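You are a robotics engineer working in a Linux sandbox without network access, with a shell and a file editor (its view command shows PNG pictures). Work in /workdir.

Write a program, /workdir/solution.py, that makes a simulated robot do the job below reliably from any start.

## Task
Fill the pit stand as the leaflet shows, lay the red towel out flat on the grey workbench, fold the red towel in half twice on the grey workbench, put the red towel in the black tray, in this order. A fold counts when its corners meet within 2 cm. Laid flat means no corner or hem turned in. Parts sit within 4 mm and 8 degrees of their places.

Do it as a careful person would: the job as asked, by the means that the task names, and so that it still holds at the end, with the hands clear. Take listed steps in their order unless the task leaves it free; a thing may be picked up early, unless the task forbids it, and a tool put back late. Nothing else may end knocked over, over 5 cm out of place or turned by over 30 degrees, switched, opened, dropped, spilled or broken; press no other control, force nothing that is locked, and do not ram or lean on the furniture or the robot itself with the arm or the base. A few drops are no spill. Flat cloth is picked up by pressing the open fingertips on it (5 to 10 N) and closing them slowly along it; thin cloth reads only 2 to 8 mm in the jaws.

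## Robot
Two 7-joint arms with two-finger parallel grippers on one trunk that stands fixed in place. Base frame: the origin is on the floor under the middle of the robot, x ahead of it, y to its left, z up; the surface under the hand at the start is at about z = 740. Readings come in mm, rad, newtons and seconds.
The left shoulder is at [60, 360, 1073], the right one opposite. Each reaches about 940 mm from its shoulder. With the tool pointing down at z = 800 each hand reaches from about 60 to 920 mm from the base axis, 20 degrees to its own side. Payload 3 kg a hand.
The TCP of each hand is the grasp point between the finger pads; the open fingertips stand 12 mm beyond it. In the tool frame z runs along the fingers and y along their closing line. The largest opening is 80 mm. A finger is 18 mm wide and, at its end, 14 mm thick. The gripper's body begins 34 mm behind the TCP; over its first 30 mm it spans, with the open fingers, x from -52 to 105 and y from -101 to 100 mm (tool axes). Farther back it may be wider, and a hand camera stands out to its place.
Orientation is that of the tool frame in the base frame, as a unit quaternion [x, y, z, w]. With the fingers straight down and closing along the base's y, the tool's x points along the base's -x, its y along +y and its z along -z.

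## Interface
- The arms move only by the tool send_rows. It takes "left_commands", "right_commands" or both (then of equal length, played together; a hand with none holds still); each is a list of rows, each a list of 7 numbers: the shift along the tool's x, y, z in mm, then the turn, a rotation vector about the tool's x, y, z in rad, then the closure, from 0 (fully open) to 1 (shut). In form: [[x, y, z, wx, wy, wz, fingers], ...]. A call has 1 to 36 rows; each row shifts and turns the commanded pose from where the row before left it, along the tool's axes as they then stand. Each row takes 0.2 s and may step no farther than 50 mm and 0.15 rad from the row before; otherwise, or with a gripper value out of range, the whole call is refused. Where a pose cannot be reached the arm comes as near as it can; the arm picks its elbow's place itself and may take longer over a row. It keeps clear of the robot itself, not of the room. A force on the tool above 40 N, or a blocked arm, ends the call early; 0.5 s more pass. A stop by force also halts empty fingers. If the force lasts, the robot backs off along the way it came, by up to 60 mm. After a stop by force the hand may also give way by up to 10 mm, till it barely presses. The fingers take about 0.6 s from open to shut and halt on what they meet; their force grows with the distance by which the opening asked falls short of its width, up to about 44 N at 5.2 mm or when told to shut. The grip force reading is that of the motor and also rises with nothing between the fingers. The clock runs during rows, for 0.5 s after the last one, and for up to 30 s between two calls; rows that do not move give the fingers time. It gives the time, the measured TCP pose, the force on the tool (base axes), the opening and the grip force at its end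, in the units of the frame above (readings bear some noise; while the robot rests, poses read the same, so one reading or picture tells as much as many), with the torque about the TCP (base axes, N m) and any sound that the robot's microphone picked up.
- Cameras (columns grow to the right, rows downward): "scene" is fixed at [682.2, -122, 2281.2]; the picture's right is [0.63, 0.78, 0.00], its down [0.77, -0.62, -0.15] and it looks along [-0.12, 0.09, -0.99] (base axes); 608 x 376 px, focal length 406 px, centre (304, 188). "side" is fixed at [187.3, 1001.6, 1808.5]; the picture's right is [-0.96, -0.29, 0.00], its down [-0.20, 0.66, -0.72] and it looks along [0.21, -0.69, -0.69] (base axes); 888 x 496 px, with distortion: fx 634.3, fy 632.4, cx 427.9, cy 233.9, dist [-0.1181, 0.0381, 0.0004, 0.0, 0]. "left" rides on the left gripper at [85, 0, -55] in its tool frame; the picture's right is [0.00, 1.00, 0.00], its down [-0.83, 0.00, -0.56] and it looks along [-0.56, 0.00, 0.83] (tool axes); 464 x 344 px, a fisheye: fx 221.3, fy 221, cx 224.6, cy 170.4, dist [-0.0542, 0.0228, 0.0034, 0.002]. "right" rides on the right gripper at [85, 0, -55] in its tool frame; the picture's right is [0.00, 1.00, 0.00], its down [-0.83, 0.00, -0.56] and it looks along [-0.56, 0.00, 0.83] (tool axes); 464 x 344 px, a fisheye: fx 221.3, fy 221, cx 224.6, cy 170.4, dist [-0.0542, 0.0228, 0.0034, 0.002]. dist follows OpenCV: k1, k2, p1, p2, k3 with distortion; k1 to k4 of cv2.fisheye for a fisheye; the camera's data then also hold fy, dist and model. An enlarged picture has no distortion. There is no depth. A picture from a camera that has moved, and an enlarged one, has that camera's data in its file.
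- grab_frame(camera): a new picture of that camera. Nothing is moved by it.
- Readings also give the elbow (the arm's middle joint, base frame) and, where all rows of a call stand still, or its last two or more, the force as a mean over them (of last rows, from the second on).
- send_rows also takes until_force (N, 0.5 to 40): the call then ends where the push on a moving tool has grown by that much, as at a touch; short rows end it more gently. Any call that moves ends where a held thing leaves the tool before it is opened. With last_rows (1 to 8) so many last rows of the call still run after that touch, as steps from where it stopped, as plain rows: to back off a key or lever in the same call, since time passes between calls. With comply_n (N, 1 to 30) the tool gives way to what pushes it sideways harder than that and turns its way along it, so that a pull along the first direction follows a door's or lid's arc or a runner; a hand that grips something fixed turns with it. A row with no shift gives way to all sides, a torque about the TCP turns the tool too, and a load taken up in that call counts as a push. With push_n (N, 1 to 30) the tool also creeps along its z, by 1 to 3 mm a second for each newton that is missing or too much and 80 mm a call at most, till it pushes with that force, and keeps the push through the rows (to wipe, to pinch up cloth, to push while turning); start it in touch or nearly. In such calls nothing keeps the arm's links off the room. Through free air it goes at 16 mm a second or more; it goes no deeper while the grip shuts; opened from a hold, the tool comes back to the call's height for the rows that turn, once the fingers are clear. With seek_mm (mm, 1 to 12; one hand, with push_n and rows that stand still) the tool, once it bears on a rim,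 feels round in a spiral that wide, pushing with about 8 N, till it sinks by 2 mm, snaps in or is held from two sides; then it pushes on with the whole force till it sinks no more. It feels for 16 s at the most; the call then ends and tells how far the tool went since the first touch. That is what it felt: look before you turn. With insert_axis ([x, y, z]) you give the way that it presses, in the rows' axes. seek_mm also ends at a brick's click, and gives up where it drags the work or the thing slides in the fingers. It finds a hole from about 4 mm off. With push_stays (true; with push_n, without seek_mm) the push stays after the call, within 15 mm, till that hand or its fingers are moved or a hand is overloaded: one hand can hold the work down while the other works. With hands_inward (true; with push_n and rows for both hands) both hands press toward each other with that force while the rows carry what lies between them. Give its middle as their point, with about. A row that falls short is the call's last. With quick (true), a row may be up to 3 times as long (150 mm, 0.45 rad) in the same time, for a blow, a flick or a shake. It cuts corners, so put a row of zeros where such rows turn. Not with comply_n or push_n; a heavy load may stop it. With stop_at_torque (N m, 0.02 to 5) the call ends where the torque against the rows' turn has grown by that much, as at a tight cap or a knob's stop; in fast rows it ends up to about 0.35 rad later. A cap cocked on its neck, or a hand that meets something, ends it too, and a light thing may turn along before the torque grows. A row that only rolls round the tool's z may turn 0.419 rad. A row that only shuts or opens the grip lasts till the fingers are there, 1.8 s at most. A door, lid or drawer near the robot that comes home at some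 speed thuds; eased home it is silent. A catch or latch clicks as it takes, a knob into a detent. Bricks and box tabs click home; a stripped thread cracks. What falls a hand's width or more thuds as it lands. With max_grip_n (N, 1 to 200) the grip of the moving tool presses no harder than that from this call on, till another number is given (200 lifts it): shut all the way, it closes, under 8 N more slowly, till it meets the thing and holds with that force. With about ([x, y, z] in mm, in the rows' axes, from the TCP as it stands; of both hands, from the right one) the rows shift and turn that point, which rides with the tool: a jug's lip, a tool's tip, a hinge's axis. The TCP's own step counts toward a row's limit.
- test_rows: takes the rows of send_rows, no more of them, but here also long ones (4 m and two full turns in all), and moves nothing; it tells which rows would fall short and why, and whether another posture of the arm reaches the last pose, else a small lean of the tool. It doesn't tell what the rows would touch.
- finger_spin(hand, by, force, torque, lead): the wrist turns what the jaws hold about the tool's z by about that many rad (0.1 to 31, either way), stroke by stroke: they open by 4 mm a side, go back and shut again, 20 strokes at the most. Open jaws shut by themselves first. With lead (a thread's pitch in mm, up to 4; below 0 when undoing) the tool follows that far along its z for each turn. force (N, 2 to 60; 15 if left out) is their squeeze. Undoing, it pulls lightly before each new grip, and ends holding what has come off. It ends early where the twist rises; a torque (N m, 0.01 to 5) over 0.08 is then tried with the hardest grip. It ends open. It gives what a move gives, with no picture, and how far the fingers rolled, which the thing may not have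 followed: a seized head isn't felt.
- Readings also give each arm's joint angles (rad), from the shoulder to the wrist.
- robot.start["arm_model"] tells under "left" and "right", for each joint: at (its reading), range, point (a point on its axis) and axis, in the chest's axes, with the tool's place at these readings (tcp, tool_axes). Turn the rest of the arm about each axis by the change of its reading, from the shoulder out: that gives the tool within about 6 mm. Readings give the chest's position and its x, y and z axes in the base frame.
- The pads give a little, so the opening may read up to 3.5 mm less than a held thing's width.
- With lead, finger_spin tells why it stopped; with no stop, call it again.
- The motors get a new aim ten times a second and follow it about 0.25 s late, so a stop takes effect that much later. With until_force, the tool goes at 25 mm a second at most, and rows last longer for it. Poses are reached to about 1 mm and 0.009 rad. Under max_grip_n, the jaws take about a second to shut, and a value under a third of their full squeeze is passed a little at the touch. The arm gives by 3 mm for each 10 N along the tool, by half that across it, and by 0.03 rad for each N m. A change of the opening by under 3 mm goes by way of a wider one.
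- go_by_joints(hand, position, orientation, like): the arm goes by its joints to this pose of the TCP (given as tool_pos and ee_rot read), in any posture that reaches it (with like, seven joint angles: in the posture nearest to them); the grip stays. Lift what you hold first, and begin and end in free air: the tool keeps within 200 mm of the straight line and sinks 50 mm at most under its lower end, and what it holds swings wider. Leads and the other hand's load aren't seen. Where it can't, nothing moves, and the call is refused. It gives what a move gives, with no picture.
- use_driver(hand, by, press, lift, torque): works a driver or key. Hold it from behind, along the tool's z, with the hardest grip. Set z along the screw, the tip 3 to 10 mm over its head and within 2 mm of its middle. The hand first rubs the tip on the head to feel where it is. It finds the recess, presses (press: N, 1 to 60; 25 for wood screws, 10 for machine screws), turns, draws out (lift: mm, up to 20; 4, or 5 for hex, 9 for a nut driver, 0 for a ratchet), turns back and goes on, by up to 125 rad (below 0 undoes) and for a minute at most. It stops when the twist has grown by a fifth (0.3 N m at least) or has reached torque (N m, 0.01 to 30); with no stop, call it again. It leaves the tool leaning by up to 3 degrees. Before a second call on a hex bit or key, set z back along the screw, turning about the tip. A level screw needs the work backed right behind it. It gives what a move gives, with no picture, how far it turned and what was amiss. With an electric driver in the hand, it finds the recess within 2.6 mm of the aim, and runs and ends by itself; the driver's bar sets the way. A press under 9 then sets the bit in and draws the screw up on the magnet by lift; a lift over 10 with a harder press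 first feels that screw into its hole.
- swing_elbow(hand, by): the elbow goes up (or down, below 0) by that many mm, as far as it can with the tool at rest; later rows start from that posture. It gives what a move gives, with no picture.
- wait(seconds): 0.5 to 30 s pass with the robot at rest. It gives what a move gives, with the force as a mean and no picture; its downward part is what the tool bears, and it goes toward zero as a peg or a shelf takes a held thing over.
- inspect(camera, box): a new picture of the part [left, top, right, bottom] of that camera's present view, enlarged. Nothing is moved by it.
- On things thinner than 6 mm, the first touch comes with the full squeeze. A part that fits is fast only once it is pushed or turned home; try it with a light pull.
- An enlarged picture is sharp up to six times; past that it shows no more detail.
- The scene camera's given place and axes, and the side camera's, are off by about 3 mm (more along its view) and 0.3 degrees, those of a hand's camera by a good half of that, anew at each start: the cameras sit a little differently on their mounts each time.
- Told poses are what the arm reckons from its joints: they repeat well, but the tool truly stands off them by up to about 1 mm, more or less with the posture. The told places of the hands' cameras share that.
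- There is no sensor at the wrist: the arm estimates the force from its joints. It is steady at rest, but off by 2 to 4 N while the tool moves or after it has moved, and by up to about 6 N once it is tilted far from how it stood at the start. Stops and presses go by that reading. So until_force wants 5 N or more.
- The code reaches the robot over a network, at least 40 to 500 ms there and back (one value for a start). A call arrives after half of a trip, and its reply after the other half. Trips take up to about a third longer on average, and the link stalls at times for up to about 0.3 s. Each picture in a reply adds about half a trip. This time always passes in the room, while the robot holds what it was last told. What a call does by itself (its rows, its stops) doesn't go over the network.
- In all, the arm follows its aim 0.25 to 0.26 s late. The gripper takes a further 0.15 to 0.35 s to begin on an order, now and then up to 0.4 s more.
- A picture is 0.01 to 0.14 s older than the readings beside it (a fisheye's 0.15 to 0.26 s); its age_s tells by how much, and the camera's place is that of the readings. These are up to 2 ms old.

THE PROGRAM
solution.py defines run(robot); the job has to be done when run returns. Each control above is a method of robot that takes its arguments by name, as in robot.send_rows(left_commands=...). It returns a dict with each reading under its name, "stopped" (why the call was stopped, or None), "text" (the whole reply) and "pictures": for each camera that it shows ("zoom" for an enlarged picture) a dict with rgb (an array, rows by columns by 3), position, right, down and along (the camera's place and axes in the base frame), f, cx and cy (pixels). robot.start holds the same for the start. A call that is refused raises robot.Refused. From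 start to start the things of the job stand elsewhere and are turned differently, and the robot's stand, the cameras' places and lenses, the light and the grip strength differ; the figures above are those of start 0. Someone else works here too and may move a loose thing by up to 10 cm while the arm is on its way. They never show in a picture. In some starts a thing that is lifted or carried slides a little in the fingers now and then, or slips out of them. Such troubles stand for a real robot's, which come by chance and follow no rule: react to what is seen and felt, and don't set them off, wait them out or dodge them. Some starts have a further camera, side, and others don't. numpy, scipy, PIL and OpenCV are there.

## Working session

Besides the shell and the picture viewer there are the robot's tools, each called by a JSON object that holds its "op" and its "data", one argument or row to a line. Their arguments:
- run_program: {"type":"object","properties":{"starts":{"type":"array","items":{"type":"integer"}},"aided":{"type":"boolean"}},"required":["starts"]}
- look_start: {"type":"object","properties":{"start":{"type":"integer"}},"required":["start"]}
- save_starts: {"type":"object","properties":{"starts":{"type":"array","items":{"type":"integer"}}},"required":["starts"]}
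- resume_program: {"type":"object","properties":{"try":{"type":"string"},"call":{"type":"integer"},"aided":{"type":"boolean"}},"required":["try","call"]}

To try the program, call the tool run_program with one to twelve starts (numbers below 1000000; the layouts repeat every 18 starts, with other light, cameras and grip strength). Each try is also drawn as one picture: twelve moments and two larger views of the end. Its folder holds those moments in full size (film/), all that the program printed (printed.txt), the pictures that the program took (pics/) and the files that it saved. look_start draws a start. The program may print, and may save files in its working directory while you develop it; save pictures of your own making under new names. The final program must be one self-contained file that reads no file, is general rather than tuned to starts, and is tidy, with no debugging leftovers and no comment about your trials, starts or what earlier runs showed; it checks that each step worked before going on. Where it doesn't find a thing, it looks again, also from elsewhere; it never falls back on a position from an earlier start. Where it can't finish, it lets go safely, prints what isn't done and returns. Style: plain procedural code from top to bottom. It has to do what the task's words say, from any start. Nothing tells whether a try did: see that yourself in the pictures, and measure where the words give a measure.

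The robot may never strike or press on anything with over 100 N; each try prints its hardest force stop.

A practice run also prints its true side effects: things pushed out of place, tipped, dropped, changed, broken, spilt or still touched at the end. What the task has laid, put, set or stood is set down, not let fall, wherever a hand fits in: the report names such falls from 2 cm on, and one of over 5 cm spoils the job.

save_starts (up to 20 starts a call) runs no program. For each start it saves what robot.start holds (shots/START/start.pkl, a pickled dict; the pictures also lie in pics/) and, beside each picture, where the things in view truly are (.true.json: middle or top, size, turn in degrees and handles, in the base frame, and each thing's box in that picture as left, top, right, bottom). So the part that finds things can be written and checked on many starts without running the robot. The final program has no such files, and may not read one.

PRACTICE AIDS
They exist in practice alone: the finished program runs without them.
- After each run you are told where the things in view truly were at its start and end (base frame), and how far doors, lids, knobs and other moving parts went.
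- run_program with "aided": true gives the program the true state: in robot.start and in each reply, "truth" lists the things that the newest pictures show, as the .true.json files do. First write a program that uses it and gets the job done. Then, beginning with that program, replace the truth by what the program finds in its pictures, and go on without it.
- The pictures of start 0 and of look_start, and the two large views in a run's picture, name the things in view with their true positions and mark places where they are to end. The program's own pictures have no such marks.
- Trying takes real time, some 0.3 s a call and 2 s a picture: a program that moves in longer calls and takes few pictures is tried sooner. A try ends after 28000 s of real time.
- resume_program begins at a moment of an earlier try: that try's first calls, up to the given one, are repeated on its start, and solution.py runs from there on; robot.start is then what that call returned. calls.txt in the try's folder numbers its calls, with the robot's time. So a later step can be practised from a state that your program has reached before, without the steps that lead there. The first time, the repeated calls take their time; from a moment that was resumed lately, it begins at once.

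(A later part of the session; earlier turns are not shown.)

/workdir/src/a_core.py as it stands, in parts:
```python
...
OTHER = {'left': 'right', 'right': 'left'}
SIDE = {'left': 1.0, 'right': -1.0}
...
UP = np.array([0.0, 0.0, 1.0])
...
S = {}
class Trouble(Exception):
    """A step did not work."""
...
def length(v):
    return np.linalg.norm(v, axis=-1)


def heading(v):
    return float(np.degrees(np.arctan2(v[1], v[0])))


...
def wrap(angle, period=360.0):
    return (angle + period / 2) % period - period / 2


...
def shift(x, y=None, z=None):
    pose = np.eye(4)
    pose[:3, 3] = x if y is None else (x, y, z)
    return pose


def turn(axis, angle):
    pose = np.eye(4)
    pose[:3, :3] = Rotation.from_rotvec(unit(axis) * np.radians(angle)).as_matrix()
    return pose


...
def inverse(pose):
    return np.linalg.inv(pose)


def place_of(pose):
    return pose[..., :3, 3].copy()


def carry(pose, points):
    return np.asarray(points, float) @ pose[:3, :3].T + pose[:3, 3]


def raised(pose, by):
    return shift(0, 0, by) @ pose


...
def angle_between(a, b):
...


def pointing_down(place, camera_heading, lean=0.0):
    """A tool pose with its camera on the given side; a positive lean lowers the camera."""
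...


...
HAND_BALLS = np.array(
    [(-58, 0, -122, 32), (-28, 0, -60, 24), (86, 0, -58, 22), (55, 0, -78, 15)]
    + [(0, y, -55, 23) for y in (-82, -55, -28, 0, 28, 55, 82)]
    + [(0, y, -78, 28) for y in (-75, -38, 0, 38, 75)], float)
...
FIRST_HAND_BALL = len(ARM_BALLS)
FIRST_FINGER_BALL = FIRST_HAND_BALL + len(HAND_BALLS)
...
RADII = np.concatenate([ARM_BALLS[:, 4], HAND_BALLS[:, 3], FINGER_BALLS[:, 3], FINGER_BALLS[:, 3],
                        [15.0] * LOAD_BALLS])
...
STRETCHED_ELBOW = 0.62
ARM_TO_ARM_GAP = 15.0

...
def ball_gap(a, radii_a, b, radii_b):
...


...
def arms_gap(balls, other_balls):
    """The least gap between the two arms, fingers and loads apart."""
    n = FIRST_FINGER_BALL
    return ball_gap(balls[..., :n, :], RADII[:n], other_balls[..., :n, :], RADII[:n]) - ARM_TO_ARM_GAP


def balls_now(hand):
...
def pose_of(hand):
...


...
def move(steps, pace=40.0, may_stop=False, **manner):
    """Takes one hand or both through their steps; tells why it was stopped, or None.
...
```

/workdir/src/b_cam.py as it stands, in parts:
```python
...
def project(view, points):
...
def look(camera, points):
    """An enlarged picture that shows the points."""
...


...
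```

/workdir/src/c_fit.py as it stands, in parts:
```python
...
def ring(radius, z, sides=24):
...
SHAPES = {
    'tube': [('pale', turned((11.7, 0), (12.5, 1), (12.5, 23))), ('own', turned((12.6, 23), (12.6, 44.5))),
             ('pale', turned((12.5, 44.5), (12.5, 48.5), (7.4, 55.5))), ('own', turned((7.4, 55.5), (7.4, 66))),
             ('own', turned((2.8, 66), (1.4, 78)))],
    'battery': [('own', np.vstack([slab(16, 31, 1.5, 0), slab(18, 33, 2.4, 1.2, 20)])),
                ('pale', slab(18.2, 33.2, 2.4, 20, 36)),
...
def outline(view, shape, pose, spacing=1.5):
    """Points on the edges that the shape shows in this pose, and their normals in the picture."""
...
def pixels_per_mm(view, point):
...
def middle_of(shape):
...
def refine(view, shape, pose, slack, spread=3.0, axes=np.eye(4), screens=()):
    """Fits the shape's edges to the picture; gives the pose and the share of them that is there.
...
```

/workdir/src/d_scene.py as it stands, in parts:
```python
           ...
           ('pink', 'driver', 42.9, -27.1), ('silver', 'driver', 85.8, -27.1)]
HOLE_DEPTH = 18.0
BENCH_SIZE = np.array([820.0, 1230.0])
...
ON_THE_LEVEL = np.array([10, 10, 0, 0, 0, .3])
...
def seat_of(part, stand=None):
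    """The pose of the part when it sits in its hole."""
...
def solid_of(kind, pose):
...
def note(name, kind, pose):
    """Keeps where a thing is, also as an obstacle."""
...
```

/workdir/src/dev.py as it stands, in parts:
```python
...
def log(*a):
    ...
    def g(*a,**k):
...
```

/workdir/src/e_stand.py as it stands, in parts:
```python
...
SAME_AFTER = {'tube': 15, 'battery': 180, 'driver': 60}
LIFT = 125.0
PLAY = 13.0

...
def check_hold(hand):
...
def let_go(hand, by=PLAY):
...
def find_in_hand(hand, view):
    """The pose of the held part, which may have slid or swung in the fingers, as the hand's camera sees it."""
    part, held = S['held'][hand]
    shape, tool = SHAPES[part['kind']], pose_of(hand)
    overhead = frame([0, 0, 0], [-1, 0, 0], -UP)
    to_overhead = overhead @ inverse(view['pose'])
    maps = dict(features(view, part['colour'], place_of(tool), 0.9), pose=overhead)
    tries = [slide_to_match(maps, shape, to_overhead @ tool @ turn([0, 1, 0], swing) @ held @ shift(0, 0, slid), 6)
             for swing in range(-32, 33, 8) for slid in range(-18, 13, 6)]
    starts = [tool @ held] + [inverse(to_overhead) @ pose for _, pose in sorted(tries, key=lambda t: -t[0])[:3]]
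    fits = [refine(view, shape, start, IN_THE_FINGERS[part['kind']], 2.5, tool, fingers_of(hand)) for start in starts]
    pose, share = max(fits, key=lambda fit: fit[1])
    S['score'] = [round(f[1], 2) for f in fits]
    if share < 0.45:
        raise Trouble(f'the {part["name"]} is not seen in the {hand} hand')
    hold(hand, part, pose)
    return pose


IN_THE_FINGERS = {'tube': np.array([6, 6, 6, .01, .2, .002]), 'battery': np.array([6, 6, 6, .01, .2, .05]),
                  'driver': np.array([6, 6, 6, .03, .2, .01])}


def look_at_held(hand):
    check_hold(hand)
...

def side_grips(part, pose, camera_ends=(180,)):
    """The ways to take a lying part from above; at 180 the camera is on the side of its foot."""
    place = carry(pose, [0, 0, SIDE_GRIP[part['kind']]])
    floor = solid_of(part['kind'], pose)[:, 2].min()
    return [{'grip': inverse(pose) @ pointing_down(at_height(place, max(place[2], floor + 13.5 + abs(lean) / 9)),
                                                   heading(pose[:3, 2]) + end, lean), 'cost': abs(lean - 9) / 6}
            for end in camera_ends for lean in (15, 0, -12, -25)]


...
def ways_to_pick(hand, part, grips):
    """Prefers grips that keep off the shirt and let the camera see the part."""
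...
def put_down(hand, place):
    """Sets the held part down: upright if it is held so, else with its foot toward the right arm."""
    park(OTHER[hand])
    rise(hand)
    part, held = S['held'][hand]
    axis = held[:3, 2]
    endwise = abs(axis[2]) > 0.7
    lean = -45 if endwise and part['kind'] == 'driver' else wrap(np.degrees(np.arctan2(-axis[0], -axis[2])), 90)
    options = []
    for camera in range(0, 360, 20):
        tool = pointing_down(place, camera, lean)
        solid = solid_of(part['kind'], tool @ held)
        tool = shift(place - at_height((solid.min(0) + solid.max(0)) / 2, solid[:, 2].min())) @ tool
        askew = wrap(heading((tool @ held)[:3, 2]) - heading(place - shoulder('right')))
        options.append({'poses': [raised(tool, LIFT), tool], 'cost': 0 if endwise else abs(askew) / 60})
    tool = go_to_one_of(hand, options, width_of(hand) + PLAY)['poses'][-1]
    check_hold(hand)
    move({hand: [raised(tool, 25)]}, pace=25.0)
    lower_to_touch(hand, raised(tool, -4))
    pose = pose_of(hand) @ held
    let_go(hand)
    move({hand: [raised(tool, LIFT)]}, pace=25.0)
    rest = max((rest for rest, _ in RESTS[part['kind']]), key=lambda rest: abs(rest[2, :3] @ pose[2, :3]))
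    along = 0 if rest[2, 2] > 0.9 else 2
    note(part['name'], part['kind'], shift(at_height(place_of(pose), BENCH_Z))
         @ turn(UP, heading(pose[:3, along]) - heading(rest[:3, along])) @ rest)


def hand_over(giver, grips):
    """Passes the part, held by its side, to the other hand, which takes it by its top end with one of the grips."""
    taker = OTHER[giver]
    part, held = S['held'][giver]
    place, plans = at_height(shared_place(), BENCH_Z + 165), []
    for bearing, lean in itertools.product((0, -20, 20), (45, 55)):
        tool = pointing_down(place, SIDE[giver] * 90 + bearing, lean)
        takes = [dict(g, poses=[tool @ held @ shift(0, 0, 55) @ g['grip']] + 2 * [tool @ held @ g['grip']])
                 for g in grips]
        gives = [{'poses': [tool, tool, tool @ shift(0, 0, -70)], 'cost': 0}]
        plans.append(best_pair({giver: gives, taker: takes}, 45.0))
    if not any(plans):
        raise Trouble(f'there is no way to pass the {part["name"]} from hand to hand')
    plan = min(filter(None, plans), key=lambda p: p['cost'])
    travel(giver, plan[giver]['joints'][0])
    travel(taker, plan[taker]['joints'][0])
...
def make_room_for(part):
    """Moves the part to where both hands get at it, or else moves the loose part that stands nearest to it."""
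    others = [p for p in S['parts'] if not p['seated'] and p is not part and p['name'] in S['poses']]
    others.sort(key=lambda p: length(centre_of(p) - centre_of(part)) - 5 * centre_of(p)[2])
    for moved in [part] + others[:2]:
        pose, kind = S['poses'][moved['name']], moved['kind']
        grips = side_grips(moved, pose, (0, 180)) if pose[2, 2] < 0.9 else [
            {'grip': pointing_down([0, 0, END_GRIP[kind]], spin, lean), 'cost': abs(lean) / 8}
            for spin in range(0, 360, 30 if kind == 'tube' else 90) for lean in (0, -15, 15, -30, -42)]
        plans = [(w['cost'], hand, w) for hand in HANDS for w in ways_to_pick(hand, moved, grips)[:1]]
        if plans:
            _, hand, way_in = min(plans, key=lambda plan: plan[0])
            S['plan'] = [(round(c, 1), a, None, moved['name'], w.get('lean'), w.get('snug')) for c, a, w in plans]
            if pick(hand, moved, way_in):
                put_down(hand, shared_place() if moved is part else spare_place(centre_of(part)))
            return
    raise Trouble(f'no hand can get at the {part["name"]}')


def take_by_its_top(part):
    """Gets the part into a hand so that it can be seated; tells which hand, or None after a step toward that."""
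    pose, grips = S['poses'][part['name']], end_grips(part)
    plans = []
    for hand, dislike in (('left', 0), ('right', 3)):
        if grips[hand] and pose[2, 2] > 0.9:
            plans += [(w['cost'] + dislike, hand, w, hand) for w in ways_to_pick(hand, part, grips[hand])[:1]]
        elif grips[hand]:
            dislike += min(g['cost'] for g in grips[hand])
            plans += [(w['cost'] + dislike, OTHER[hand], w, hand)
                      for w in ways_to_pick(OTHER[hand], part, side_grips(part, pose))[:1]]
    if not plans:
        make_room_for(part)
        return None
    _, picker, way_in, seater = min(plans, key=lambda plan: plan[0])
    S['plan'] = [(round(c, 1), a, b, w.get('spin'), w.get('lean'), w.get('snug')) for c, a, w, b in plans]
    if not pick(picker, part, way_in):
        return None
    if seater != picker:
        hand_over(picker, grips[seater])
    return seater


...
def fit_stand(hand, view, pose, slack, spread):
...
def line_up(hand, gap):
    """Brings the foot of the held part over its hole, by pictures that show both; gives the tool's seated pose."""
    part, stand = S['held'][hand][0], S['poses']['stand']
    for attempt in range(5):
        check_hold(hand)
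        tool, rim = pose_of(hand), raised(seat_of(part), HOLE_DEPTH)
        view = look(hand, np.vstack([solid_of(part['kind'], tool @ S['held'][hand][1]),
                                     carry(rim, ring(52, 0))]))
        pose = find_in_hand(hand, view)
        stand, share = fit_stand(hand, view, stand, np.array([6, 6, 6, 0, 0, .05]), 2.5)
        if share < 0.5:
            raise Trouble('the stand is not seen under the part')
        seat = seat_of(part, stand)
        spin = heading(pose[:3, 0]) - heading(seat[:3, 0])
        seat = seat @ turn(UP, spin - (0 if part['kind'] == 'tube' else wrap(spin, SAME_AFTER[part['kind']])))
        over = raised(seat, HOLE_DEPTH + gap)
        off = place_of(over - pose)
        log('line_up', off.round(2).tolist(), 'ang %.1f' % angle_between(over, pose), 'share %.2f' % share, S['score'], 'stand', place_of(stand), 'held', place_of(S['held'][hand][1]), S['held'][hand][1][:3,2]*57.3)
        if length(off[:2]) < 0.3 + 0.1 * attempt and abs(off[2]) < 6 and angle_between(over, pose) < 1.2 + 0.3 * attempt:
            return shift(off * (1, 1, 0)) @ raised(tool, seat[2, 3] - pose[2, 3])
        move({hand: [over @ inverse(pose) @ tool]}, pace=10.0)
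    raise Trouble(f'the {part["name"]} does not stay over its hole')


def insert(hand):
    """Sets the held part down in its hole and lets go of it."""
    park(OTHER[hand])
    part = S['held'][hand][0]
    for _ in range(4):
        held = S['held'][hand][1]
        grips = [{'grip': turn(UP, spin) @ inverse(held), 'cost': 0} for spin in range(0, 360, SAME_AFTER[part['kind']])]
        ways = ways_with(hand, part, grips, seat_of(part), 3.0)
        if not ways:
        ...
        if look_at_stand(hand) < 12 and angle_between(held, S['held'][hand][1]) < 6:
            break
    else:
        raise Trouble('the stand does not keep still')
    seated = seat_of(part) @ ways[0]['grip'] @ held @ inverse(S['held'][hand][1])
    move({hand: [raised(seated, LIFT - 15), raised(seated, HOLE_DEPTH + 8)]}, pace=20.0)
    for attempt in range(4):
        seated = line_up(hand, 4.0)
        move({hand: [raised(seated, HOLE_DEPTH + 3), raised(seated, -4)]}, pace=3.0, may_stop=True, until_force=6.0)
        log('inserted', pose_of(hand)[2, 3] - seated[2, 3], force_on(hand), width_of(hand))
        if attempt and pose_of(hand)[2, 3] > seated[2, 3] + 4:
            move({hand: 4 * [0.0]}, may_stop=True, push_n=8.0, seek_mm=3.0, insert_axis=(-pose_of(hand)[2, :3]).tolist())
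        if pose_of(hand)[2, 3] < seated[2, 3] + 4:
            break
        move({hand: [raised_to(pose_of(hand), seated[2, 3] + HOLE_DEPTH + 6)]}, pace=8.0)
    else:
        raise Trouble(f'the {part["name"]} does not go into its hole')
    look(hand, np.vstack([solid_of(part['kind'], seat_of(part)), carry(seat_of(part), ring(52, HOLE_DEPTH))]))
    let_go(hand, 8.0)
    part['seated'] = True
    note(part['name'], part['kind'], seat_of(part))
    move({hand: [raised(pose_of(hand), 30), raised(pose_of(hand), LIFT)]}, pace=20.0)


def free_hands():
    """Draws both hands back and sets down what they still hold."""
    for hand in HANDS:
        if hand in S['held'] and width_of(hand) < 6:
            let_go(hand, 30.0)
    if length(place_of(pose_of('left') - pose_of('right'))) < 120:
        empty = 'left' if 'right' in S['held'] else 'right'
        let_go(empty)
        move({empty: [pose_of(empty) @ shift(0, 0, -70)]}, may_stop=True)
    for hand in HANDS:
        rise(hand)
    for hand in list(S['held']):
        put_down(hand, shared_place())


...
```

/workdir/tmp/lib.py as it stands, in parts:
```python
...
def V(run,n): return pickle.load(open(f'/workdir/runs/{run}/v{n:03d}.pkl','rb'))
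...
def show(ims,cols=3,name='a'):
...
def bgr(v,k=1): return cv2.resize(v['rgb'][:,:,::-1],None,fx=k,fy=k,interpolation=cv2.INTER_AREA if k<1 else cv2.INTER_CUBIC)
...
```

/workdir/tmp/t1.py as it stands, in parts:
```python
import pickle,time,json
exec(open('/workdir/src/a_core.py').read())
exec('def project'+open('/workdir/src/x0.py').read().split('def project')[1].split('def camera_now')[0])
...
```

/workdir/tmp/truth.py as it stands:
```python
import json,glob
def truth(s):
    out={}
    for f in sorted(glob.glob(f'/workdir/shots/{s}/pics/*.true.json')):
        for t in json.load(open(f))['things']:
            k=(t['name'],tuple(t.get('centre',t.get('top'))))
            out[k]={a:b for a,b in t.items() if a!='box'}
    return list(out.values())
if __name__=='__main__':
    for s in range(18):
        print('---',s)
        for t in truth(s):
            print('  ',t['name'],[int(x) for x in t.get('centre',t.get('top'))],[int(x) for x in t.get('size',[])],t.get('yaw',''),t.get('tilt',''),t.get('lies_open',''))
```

```bash
cd /workdir && cat > tmp/q1.py <<'E'
exec(open('/workdir/tmp/lib.py').read())
show([bgr(V('016_start36',n)) for n in (4,7,12,33,34,36)])
E
python3 tmp/q1.py
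```

```text
(no output)
```

View /workdir/tmp/a.png

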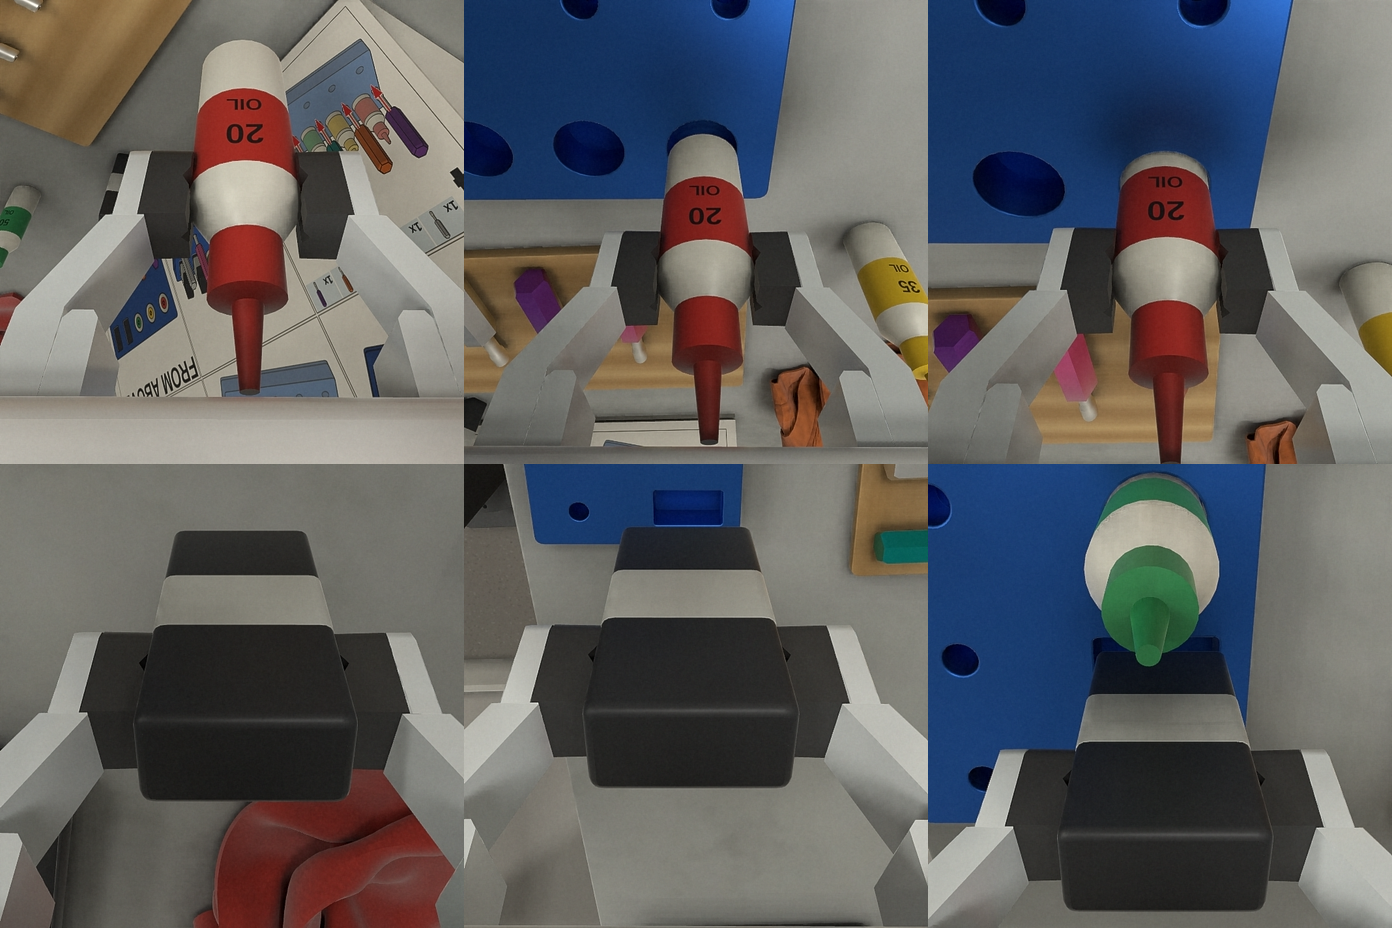

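```bash
cd /workdir && python3 - <<'E'
import re
p='src/e_stand.py'; s=open(p).read()
def rep(a,b,n=1):
    global s
    assert s.count(a)>=1,a
    s=s.replace(a,b) if n==0 else s.replace(a,b,n)
rep('''IN_THE_FINGERS = {'tube': np.array([6, 6, 6, .01, .2, .002]), 'battery': np.array([6, 6, 6, .01, .2, .05]),
                  'driver': np.array([6, 6, 6, .03, .2, .01])}


''','')
rep('''LIFT = 125.0
''','''# How freely a part shifts along and turns about the axes of the tool that holds it.
IN_THE_FINGERS = {'tube': np.array([6, 6, 6, .01, .2, .002]), 'battery': np.array([6, 6, 6, .01, .2, .05]),
                  'driver': np.array([6, 6, 6, .03, .2, .01])}
LIFT = 125.0
''')
rep('''    pose, share = max(fits, key=lambda fit: fit[1])
''','''    pose, share = max(fits, key=lambda fit: (fit[1] - 0.6) * len(outline(view, shape, fit[0])[0]))
''')
rep('''def side_grips(part, pose, camera_ends=(180,)):
    """The ways to take a lying part from above; at 180 the camera is on the side of its foot."""
''','''def side_grips(part, pose):
    """The ways to take a lying part from above, with the camera on the side of its top or of its foot."""
''')
rep('''            for end in camera_ends for lean in (15, 0, -12, -25)]
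''','''            for end in (0, 180) for lean in (22, 15, 0, -12, -25, -40)]


def go_together(a, b):
    """Tells whether two hands can hold one part with these grips."""
    return ball_gap(carry(a, HAND_BALLS[:, :3]), HAND_BALLS[:, 3],
                    carry(b, HAND_BALLS[:, :3]), HAND_BALLS[:, 3]) > HAND_TO_HAND_GAP + 4
''')
rep("side_grips(moved, pose, (0, 180))","side_grips(moved, pose)")
rep('''    for bearing, lean in itertools.product((0, -20, 20), (45, 55)):
        tool = pointing_down(place, SIDE[giver] * 90 + bearing, lean)
''','''    outward = -np.sign(held[0, 2])
    grips = [g for g in grips if go_together(inverse(held), g['grip'])] or grips
    for bearing, lean in itertools.product((0, -20, 20), (45, 58)):
        tool = pointing_down(place, outward * SIDE[giver] * 90 + bearing, outward * lean)
''')
rep('''            dislike += min(g['cost'] for g in grips[hand])
            plans += [(w['cost'] + dislike, OTHER[hand], w, hand)
                      for w in ways_to_pick(OTHER[hand], part, side_grips(part, pose))[:1]]
''','''            gives = [(give, [g['cost'] for g in grips[hand] if go_together(give['grip'], g['grip'])])
                     for give in side_grips(part, pose)]
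            gives = [dict(give, cost=give['cost'] + min(takes)) for give, takes in gives if takes]
            plans += [(w['cost'] + dislike, OTHER[hand], w, hand) for w in ways_to_pick(OTHER[hand], part, gives)[:1]]
''')
a=s.index("    for attempt in range(5):\n        check_hold(hand)\n        tool, rim"); b=s.index("def insert(hand)")
s=s[:a]+'''    for attempt in range(6):
        check_hold(hand)
        tool, rim = pose_of(hand), raised(seat_of(part), HOLE_DEPTH)
        view = look(hand, np.vstack([solid_of(part['kind'], tool @ S['held'][hand][1]), carry(rim, ring(52, 0))]))
        pose = find_in_hand(hand, view)
        stand, share = fit_stand(hand, view, stand, np.array([6, 6, 6, 0, 0, .05]), 2.5)
        if share < 0.6:
            raise Trouble('the stand is not seen under the part')
        seat = seat_of(part, stand)
        spin = heading(pose[:3, 0]) - heading(seat[:3, 0])
        seat = seat @ turn(UP, spin - (0 if part['kind'] == 'tube' else wrap(spin, SAME_AFTER[part['kind']])))
        over = raised(seat, HOLE_DEPTH + gap)
        off = place_of(over - pose)
        log('line_up', off.round(2).tolist(), 'ang %.1f' % angle_between(over, pose), 'share %.2f' % share, S['score'], 'stand', place_of(stand), 'held', place_of(S['held'][hand][1]), S['held'][hand][1][:3,2]*57.3)
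        if length(off[:2]) < 0.8 + 0.2 * attempt and abs(off[2]) < 6 and angle_between(over, pose) < 1 + 0.3 * attempt:
            return shift(off * (1, 1, 0)) @ raised(tool, seat[2, 3] - pose[2, 3])
        tool = over @ inverse(pose) @ tool
        move({hand: [raised(tool, 8), tool]}, pace=10.0)
    raise Trouble(f'the {part["name"]} does not stay over its hole')


'''+s[b:]
rep("move({hand: [raised(seated, HOLE_DEPTH + 3), raised(seated, -4)]}","move({hand: [raised(seated, HOLE_DEPTH + 2), raised(seated, -4)]}")
open(p,'w').write(s)
p='src/d_scene.py'; s=open(p).read()
rep("HOLE_DEPTH = 18.0","HOLE_DEPTH = 17.0"); open(p,'w').write(s)
p='src/a_core.py'; s=open(p).read()
rep("ARM_TO_ARM_GAP = 15.0","HAND_TO_HAND_GAP = 6.0")
rep('''    n = FIRST_FINGER_BALL
    return ball_gap(balls[..., :n, :], RADII[:n], other_balls[..., :n, :], RADII[:n]) - ARM_TO_ARM_GAP
''','''    n = FIRST_FINGER_BALL
    spare = RADII[:n] + np.where(np.arange(n) < FIRST_HAND_BALL, 5, 0)
    return ball_gap(balls[..., :n, :], spare, other_balls[..., :n, :], spare) - HAND_TO_HAND_GAP
''')
open(p,'w').write(s)
E
(OMP_NUM_THREADS=1 python3 tmp/f2.py 12 16 0 > tmp/o1 2>&1 &  OMP_NUM_THREADS=1 python3 tmp/f2.py 8 3 15 > tmp/o2 2>&1; wait); cat tmp/o1; tail -5 tmp/o2
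```

```text
12 |4 l>l 0/0 |4 l>l 75/0 |4 l>l 75/0 |5 l>l 180/12 |14 l>r 12 |9 l>r 5 |9 l>r 5 |7 r>l 6 |11 l>r 8 |8 r>l 7 13s
16 |4 l>l 330/0 |4 l>l 0/0 |4 l>l 45/0 |12 l>r 8 |1 l>N black battery for hole 5/None [[515.0, 0.0], 120] |9 r>l 8 |9 l>r 5 |8 r>l 7 |8 l>r 6 |7 r>l 7 15s
 0 |4 l>l 0/0 |4 l>l 285/0 |4 l>l 330/0 |5 l>l 0/-12 |5 l>l 180/0 |8 r>l 8 |10 l>r 5 |8 r>l 7 |8 l>r 6 |6 r>l 7 15s
  File "/workdir/tmp/f2.py", line 16, in <module>
    try: take_by_its_top(p)
         ~~~~~~~~~~~~~~~^^^
  File "e_stand", line 271, in take_by_its_top
KeyError: 'black battery for hole 4'
```

```bash
cd /workdir && python3 - <<'E'
p='src/e_stand.py'; s=open(p).read()
def rep(a,b,n=1):
    global s
    assert s.count(a)>=1,a
    s=s.replace(a,b) if n==0 else s.replace(a,b,n)
rep('''    lean = -45 if endwise and part['kind'] == 'driver' else wrap(np.degrees(np.arctan2(-axis[0], -axis[2])), 90)
    options = []
    for camera in range(0, 360, 20):
''','''    square = -45 if endwise and part['kind'] == 'driver' else wrap(np.degrees(np.arctan2(-axis[0], -axis[2])), 90)
    options = []
    for camera, lean in itertools.product(range(0, 360, 20), (square, -40, -20, 0)):
''')
rep("'cost': 0 if endwise else abs(askew) / 60})","'cost': abs(lean - square) + (not endwise) * abs(askew) / 60})")
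rep('''    look(hand, np.vstack([solid_of(part['kind'], seat_of(part)), carry(seat_of(part), ring(52, HOLE_DEPTH))]))
    let_go(hand, 8.0)
    part['seated'] = True
    note(part['name'], part['kind'], seat_of(part))
    move({hand: [raised(pose_of(hand), 30), raised(pose_of(hand), LIFT)]}, pace=20.0)
''','''    let_go(hand, 8.0)
    part['seated'] = True
    note(part['name'], part['kind'], seat_of(part))
    move({hand: [raised(pose_of(hand), 30), raised(pose_of(hand), LIFT)]}, pace=20.0)
    if not sits_in_hole(hand, part):
        log('NOT SEATED')


def sits_in_hole(hand, part):
    """Looks whether the part stands upright and home in its hole."""
    kind = part['kind']
    view = look(hand, np.vstack([solid_of(kind, raised(seat_of(part), 10)), carry(seat_of(part), ring(75, HOLE_DEPTH))]))
    seat = seat_of(part, fit_stand(hand, view, S['poses']['stand'], ON_THE_LEVEL, 3.0)[0])
    pose, share = refine(view, SHAPES[kind], seat, np.array([4, 4, 4, .1, .1, .1]))
    ends = np.array([(0, 0, 0), 2 * middle_of(SHAPES[kind])])
    off = [length(np.subtract(*project(view, [a, b]))) / pixels_per_mm(view, a)
           for a, b in zip(carry(pose, ends), carry(seat, ends))]
    log('sits', np.array(off), '%.2f' % share, 'spin %.1f' % wrap(heading(pose[:3, 0]) - heading(seat[:3, 0])))
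    return share > 0.6 and max(off) < 7
''')
open(p,'w').write(s)
E
./mk a_core b_cam c_fit d_scene e_stand dev x1
```

```text
(no output)
```

{"op": "run_program", "data": {
  "starts": [36,48,51],
  "aided": true
}}

```text
start 36: the program ran to its end; ended at 1114 s after 737 calls; force stops 0; side effects: nut driver teal is still touched; picture: runs/017_start36/film.png
truly, at the start (base frame, mm): pit stand middle [379.0, 261.0, 751.0], turned -93.0 degrees; red oil tube middle [669.0, 347.0, 785.0], turned -147.0 degrees; yellow oil tube middle [491.0, 424.0, 779.0], turned -97.0 degrees; green oil tube middle [648.0, 21.0, 779.0], turned -144.0 degrees; hard case battery middle [595.0, -4.0, 769.0], turned 101.0 degrees; hard case battery middle [709.0, 110.0, 769.0], turned 22.0 degrees; purple nut driver middle [546.0, 240.0, 754.0], turned -90.0 degrees; orange nut driver middle [546.0, 336.0, 754.0], turned -90.0 degrees; teal nut driver middle [546.0, 144.0, 754.0], turned -90.0 degrees; pink nut driver middle [546.0, 288.0, 754.0], turned -90.0 degrees; silver nut driver middle [546.0, 192.0, 754.0], turned -90.0 degrees; red towel middle [719.0, -340.0, 758.0], its own corners [[694.0, -332.0, 743.0], [641.0, -429.0, 743.0], [859.0, -381.0, 744.0], [698.0, -188.0, 744.0]], 38% lying open; grey workbench top [720.0, -10.0, 740.0], turned 90.0 degrees; towel tray top [439.0, -352.0, 744.0], turned -89.0 degrees; pit kit board middle [580.0, 240.0, 743.0], turned -90.0 degrees; black tray middle [439.0, -352.0, 755.0], turned -89.0 degrees
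truly, at the end (base frame, mm): pit stand middle [379.0, 261.0, 751.0], turned -93.0 degrees; red oil tube middle [409.0, 338.0, 784.0], turned -64.0 degrees; yellow oil tube middle [407.0, 296.0, 784.0], turned -170.0 degrees; green oil tube middle [404.0, 254.0, 784.0], turned -57.0 degrees; hard case battery middle [403.0, 214.0, 774.0], turned 87.0 degrees; hard case battery middle [402.0, 176.0, 774.0], turned 87.0 degrees; purple nut driver middle [355.0, 348.0, 791.0], turned 87.0 degrees; orange nut driver middle [353.0, 305.0, 791.0], turned 20.0 degrees; teal nut driver middle [352.0, 261.0, 814.0], turned -32.0 degrees; pink nut driver middle [546.0, 288.0, 754.0], turned -90.0 degrees; silver nut driver middle [543.0, 198.0, 754.0], turned -89.0 degrees; red towel middle [719.0, -340.0, 758.0], its own corners [[694.0, -332.0, 743.0], [641.0, -429.0, 743.0], [859.0, -381.0, 744.0], [698.0, -188.0, 744.0]], 38% lying open; grey workbench top [720.0, -10.0, 740.0], turned 90.0 degrees; towel tray top [439.0, -352.0, 744.0], turned -89.0 degrees; pit kit board middle [580.0, 240.0, 743.0], turned -90.0 degrees; black tray middle [439.0, -352.0, 755.0], turned -89.0 degrees
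Trouble('the teal driver for hole 8 does not stay over its hole')

start 48: the program ran to its end; ended at 800 s after 480 calls; force stops 0; side effects: none; picture: runs/017_start48/film.png
truly, at the start (base frame, mm): pit stand middle [458.0, 304.0, 751.0], turned 82.0 degrees; red oil tube middle [488.0, 3.0, 779.0], turned 92.0 degrees; yellow oil tube middle [756.0, 224.0, 779.0], turned 127.0 degrees; green oil tube middle [678.0, 88.0, 779.0], turned -8.0 degrees; hard case battery middle [777.0, 344.0, 769.0], turned 23.0 degrees; hard case battery middle [702.0, 137.0, 756.0], turned 154.0 degrees; purple nut driver middle [596.0, 290.0, 754.0], turned -90.0 degrees; orange nut driver middle [596.0, 386.0, 754.0], turned -90.0 degrees; teal nut driver middle [596.0, 194.0, 754.0], turned -90.0 degrees; pink nut driver middle [596.0, 338.0, 754.0], turned -90.0 degrees; silver nut driver middle [596.0, 242.0, 754.0], turned -90.0 degrees; red towel middle [786.0, -248.0, 758.0], its own corners [[753.0, -239.0, 743.0], [704.0, -335.0, 743.0], [933.0, -281.0, 744.0], [779.0, -100.0, 744.0]], 37% lying open; grey workbench top [770.0, 40.0, 740.0], turned 90.0 degrees; towel tray top [500.0, -246.0, 744.0], turned -84.0 degrees; pit kit board middle [630.0, 290.0, 743.0], turned -90.0 degrees; black tray middle [500.0, -246.0, 755.0], turned -84.0 degrees
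truly, at the end (base frame, mm): pit stand middle [458.0, 304.0, 751.0], turned 82.0 degrees; red oil tube middle [421.0, 231.0, 784.0], turned 126.0 degrees; yellow oil tube middle [427.0, 273.0, 784.0], turned -171.0 degrees; green oil tube middle [433.0, 313.0, 784.0], turned -21.0 degrees; hard case battery middle [444.0, 391.0, 774.0], turned -98.0 degrees; hard case battery middle [439.0, 354.0, 774.0], turned -98.0 degrees; purple nut driver middle [473.0, 216.0, 791.0], turned 142.0 degrees; orange nut driver middle [479.0, 257.0, 791.0], turned -157.0 degrees; teal nut driver middle [486.0, 301.0, 791.0], turned 141.0 degrees; pink nut driver middle [491.0, 343.0, 791.0], turned -38.0 degrees; silver nut driver middle [596.0, 242.0, 754.0], turned -90.0 degrees; red towel middle [786.0, -248.0, 758.0], its own corners [[753.0, -239.0, 743.0], [704.0, -335.0, 743.0], [933.0, -281.0, 744.0], [779.0, -100.0, 744.0]], 37% lying open; grey workbench top [770.0, 40.0, 740.0], turned 90.0 degrees; towel tray top [500.0, -246.0, 744.0], turned -84.0 degrees; pit kit board middle [630.0, 290.0, 743.0], turned -90.0 degrees; orange t-shirt middle [770.0, 534.0, 775.0], its own corners (two of the hem, then the upper outer ends) [[774.0, 615.0, 742.0], [793.0, 539.0, 741.0], [671.0, 518.0, 741.0], [843.0, 595.0, 743.0]], the middle of its top edge [717.0, 442.0, 742.0], 17% lying open
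Trouble('no hand can get at the silver driver for hole 10')

start 51: the program ran to its end; ended at 1224 s after 799 calls; force stops 0; side effects: none; picture: runs/017_start51/film.png
truly, at the start (base frame, mm): pit stand middle [351.0, 114.0, 751.0], turned -102.0 degrees; red oil tube middle [364.0, 268.0, 779.0], turned 78.0 degrees; yellow oil tube middle [423.0, 361.0, 779.0], turned -43.0 degrees; green oil tube middle [671.0, 334.0, 753.0], turned -80.0 degrees; hard case battery middle [649.0, 236.0, 769.0], turned -18.0 degrees; hard case battery middle [614.0, 44.0, 769.0], turned 69.0 degrees; purple nut driver middle [496.0, 190.0, 754.0], turned -90.0 degrees; orange nut driver middle [496.0, 286.0, 754.0], turned -90.0 degrees; teal nut driver middle [496.0, 94.0, 754.0], turned -90.0 degrees; pink nut driver middle [496.0, 238.0, 754.0], turned -90.0 degrees; silver nut driver middle [496.0, 142.0, 754.0], turned -90.0 degrees; red towel middle [691.0, -433.0, 758.0], its own corners [[673.0, -415.0, 743.0], [582.0, -474.0, 743.0], [805.0, -529.0, 744.0], [739.0, -288.0, 744.0]], 37% lying open; grey workbench top [670.0, -60.0, 740.0], turned 90.0 degrees; towel tray top [412.0, -332.0, 744.0], turned -93.0 degrees; pit kit board middle [530.0, 190.0, 743.0], turned -90.0 degrees; pit stand leaflet middle [822.0, 93.0, 873.0], turned -95.0 degrees
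truly, at the end (base frame, mm): pit stand middle [351.0, 114.0, 751.0], turned -102.0 degrees; red oil tube middle [393.0, 185.0, 784.0], turned -55.0 degrees; yellow oil tube middle [384.0, 144.0, 784.0], turned -122.0 degrees; green oil tube middle [375.0, 103.0, 784.0], turned 26.0 degrees; hard case battery middle [359.0, 26.0, 774.0], turned -102.0 degrees; hard case battery middle [367.0, 63.0, 774.0], turned -102.0 degrees; purple nut driver middle [342.0, 204.0, 791.0], turned -164.0 degrees; orange nut driver middle [333.0, 162.0, 791.0], turned 78.0 degrees; teal nut driver middle [432.0, -194.0, 748.0], turned -90.0 degrees; pink nut driver middle [506.0, 349.0, 748.0], turned -42.0 degrees; silver nut driver middle [509.0, 482.0, 748.0], turned 90.0 degrees; red towel middle [691.0, -433.0, 758.0], its own corners [[673.0, -415.0, 743.0], [582.0, -474.0, 743.0], [805.0, -529.0, 744.0], [739.0, -288.0, 744.0]], 37% lying open; grey workbench top [670.0, -60.0, 740.0], turned 90.0 degrees; towel tray top [412.0, -333.0, 744.0], turned -93.0 degrees; orange t-shirt middle [670.0, 431.0, 769.0], its own corners (two of the hem, then the upper outer ends) [[675.0, 515.0, 742.0], [693.0, 439.0, 741.0], [572.0, 418.0, 741.0], [743.0, 495.0, 743.0]], the middle of its top edge [613.0, 342.0, 742.0], 18% lying open; black tray middle [412.0, -333.0, 755.0], turned -93.0 degrees
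Trouble('the teal driver for hole 8 could not be taken')
```

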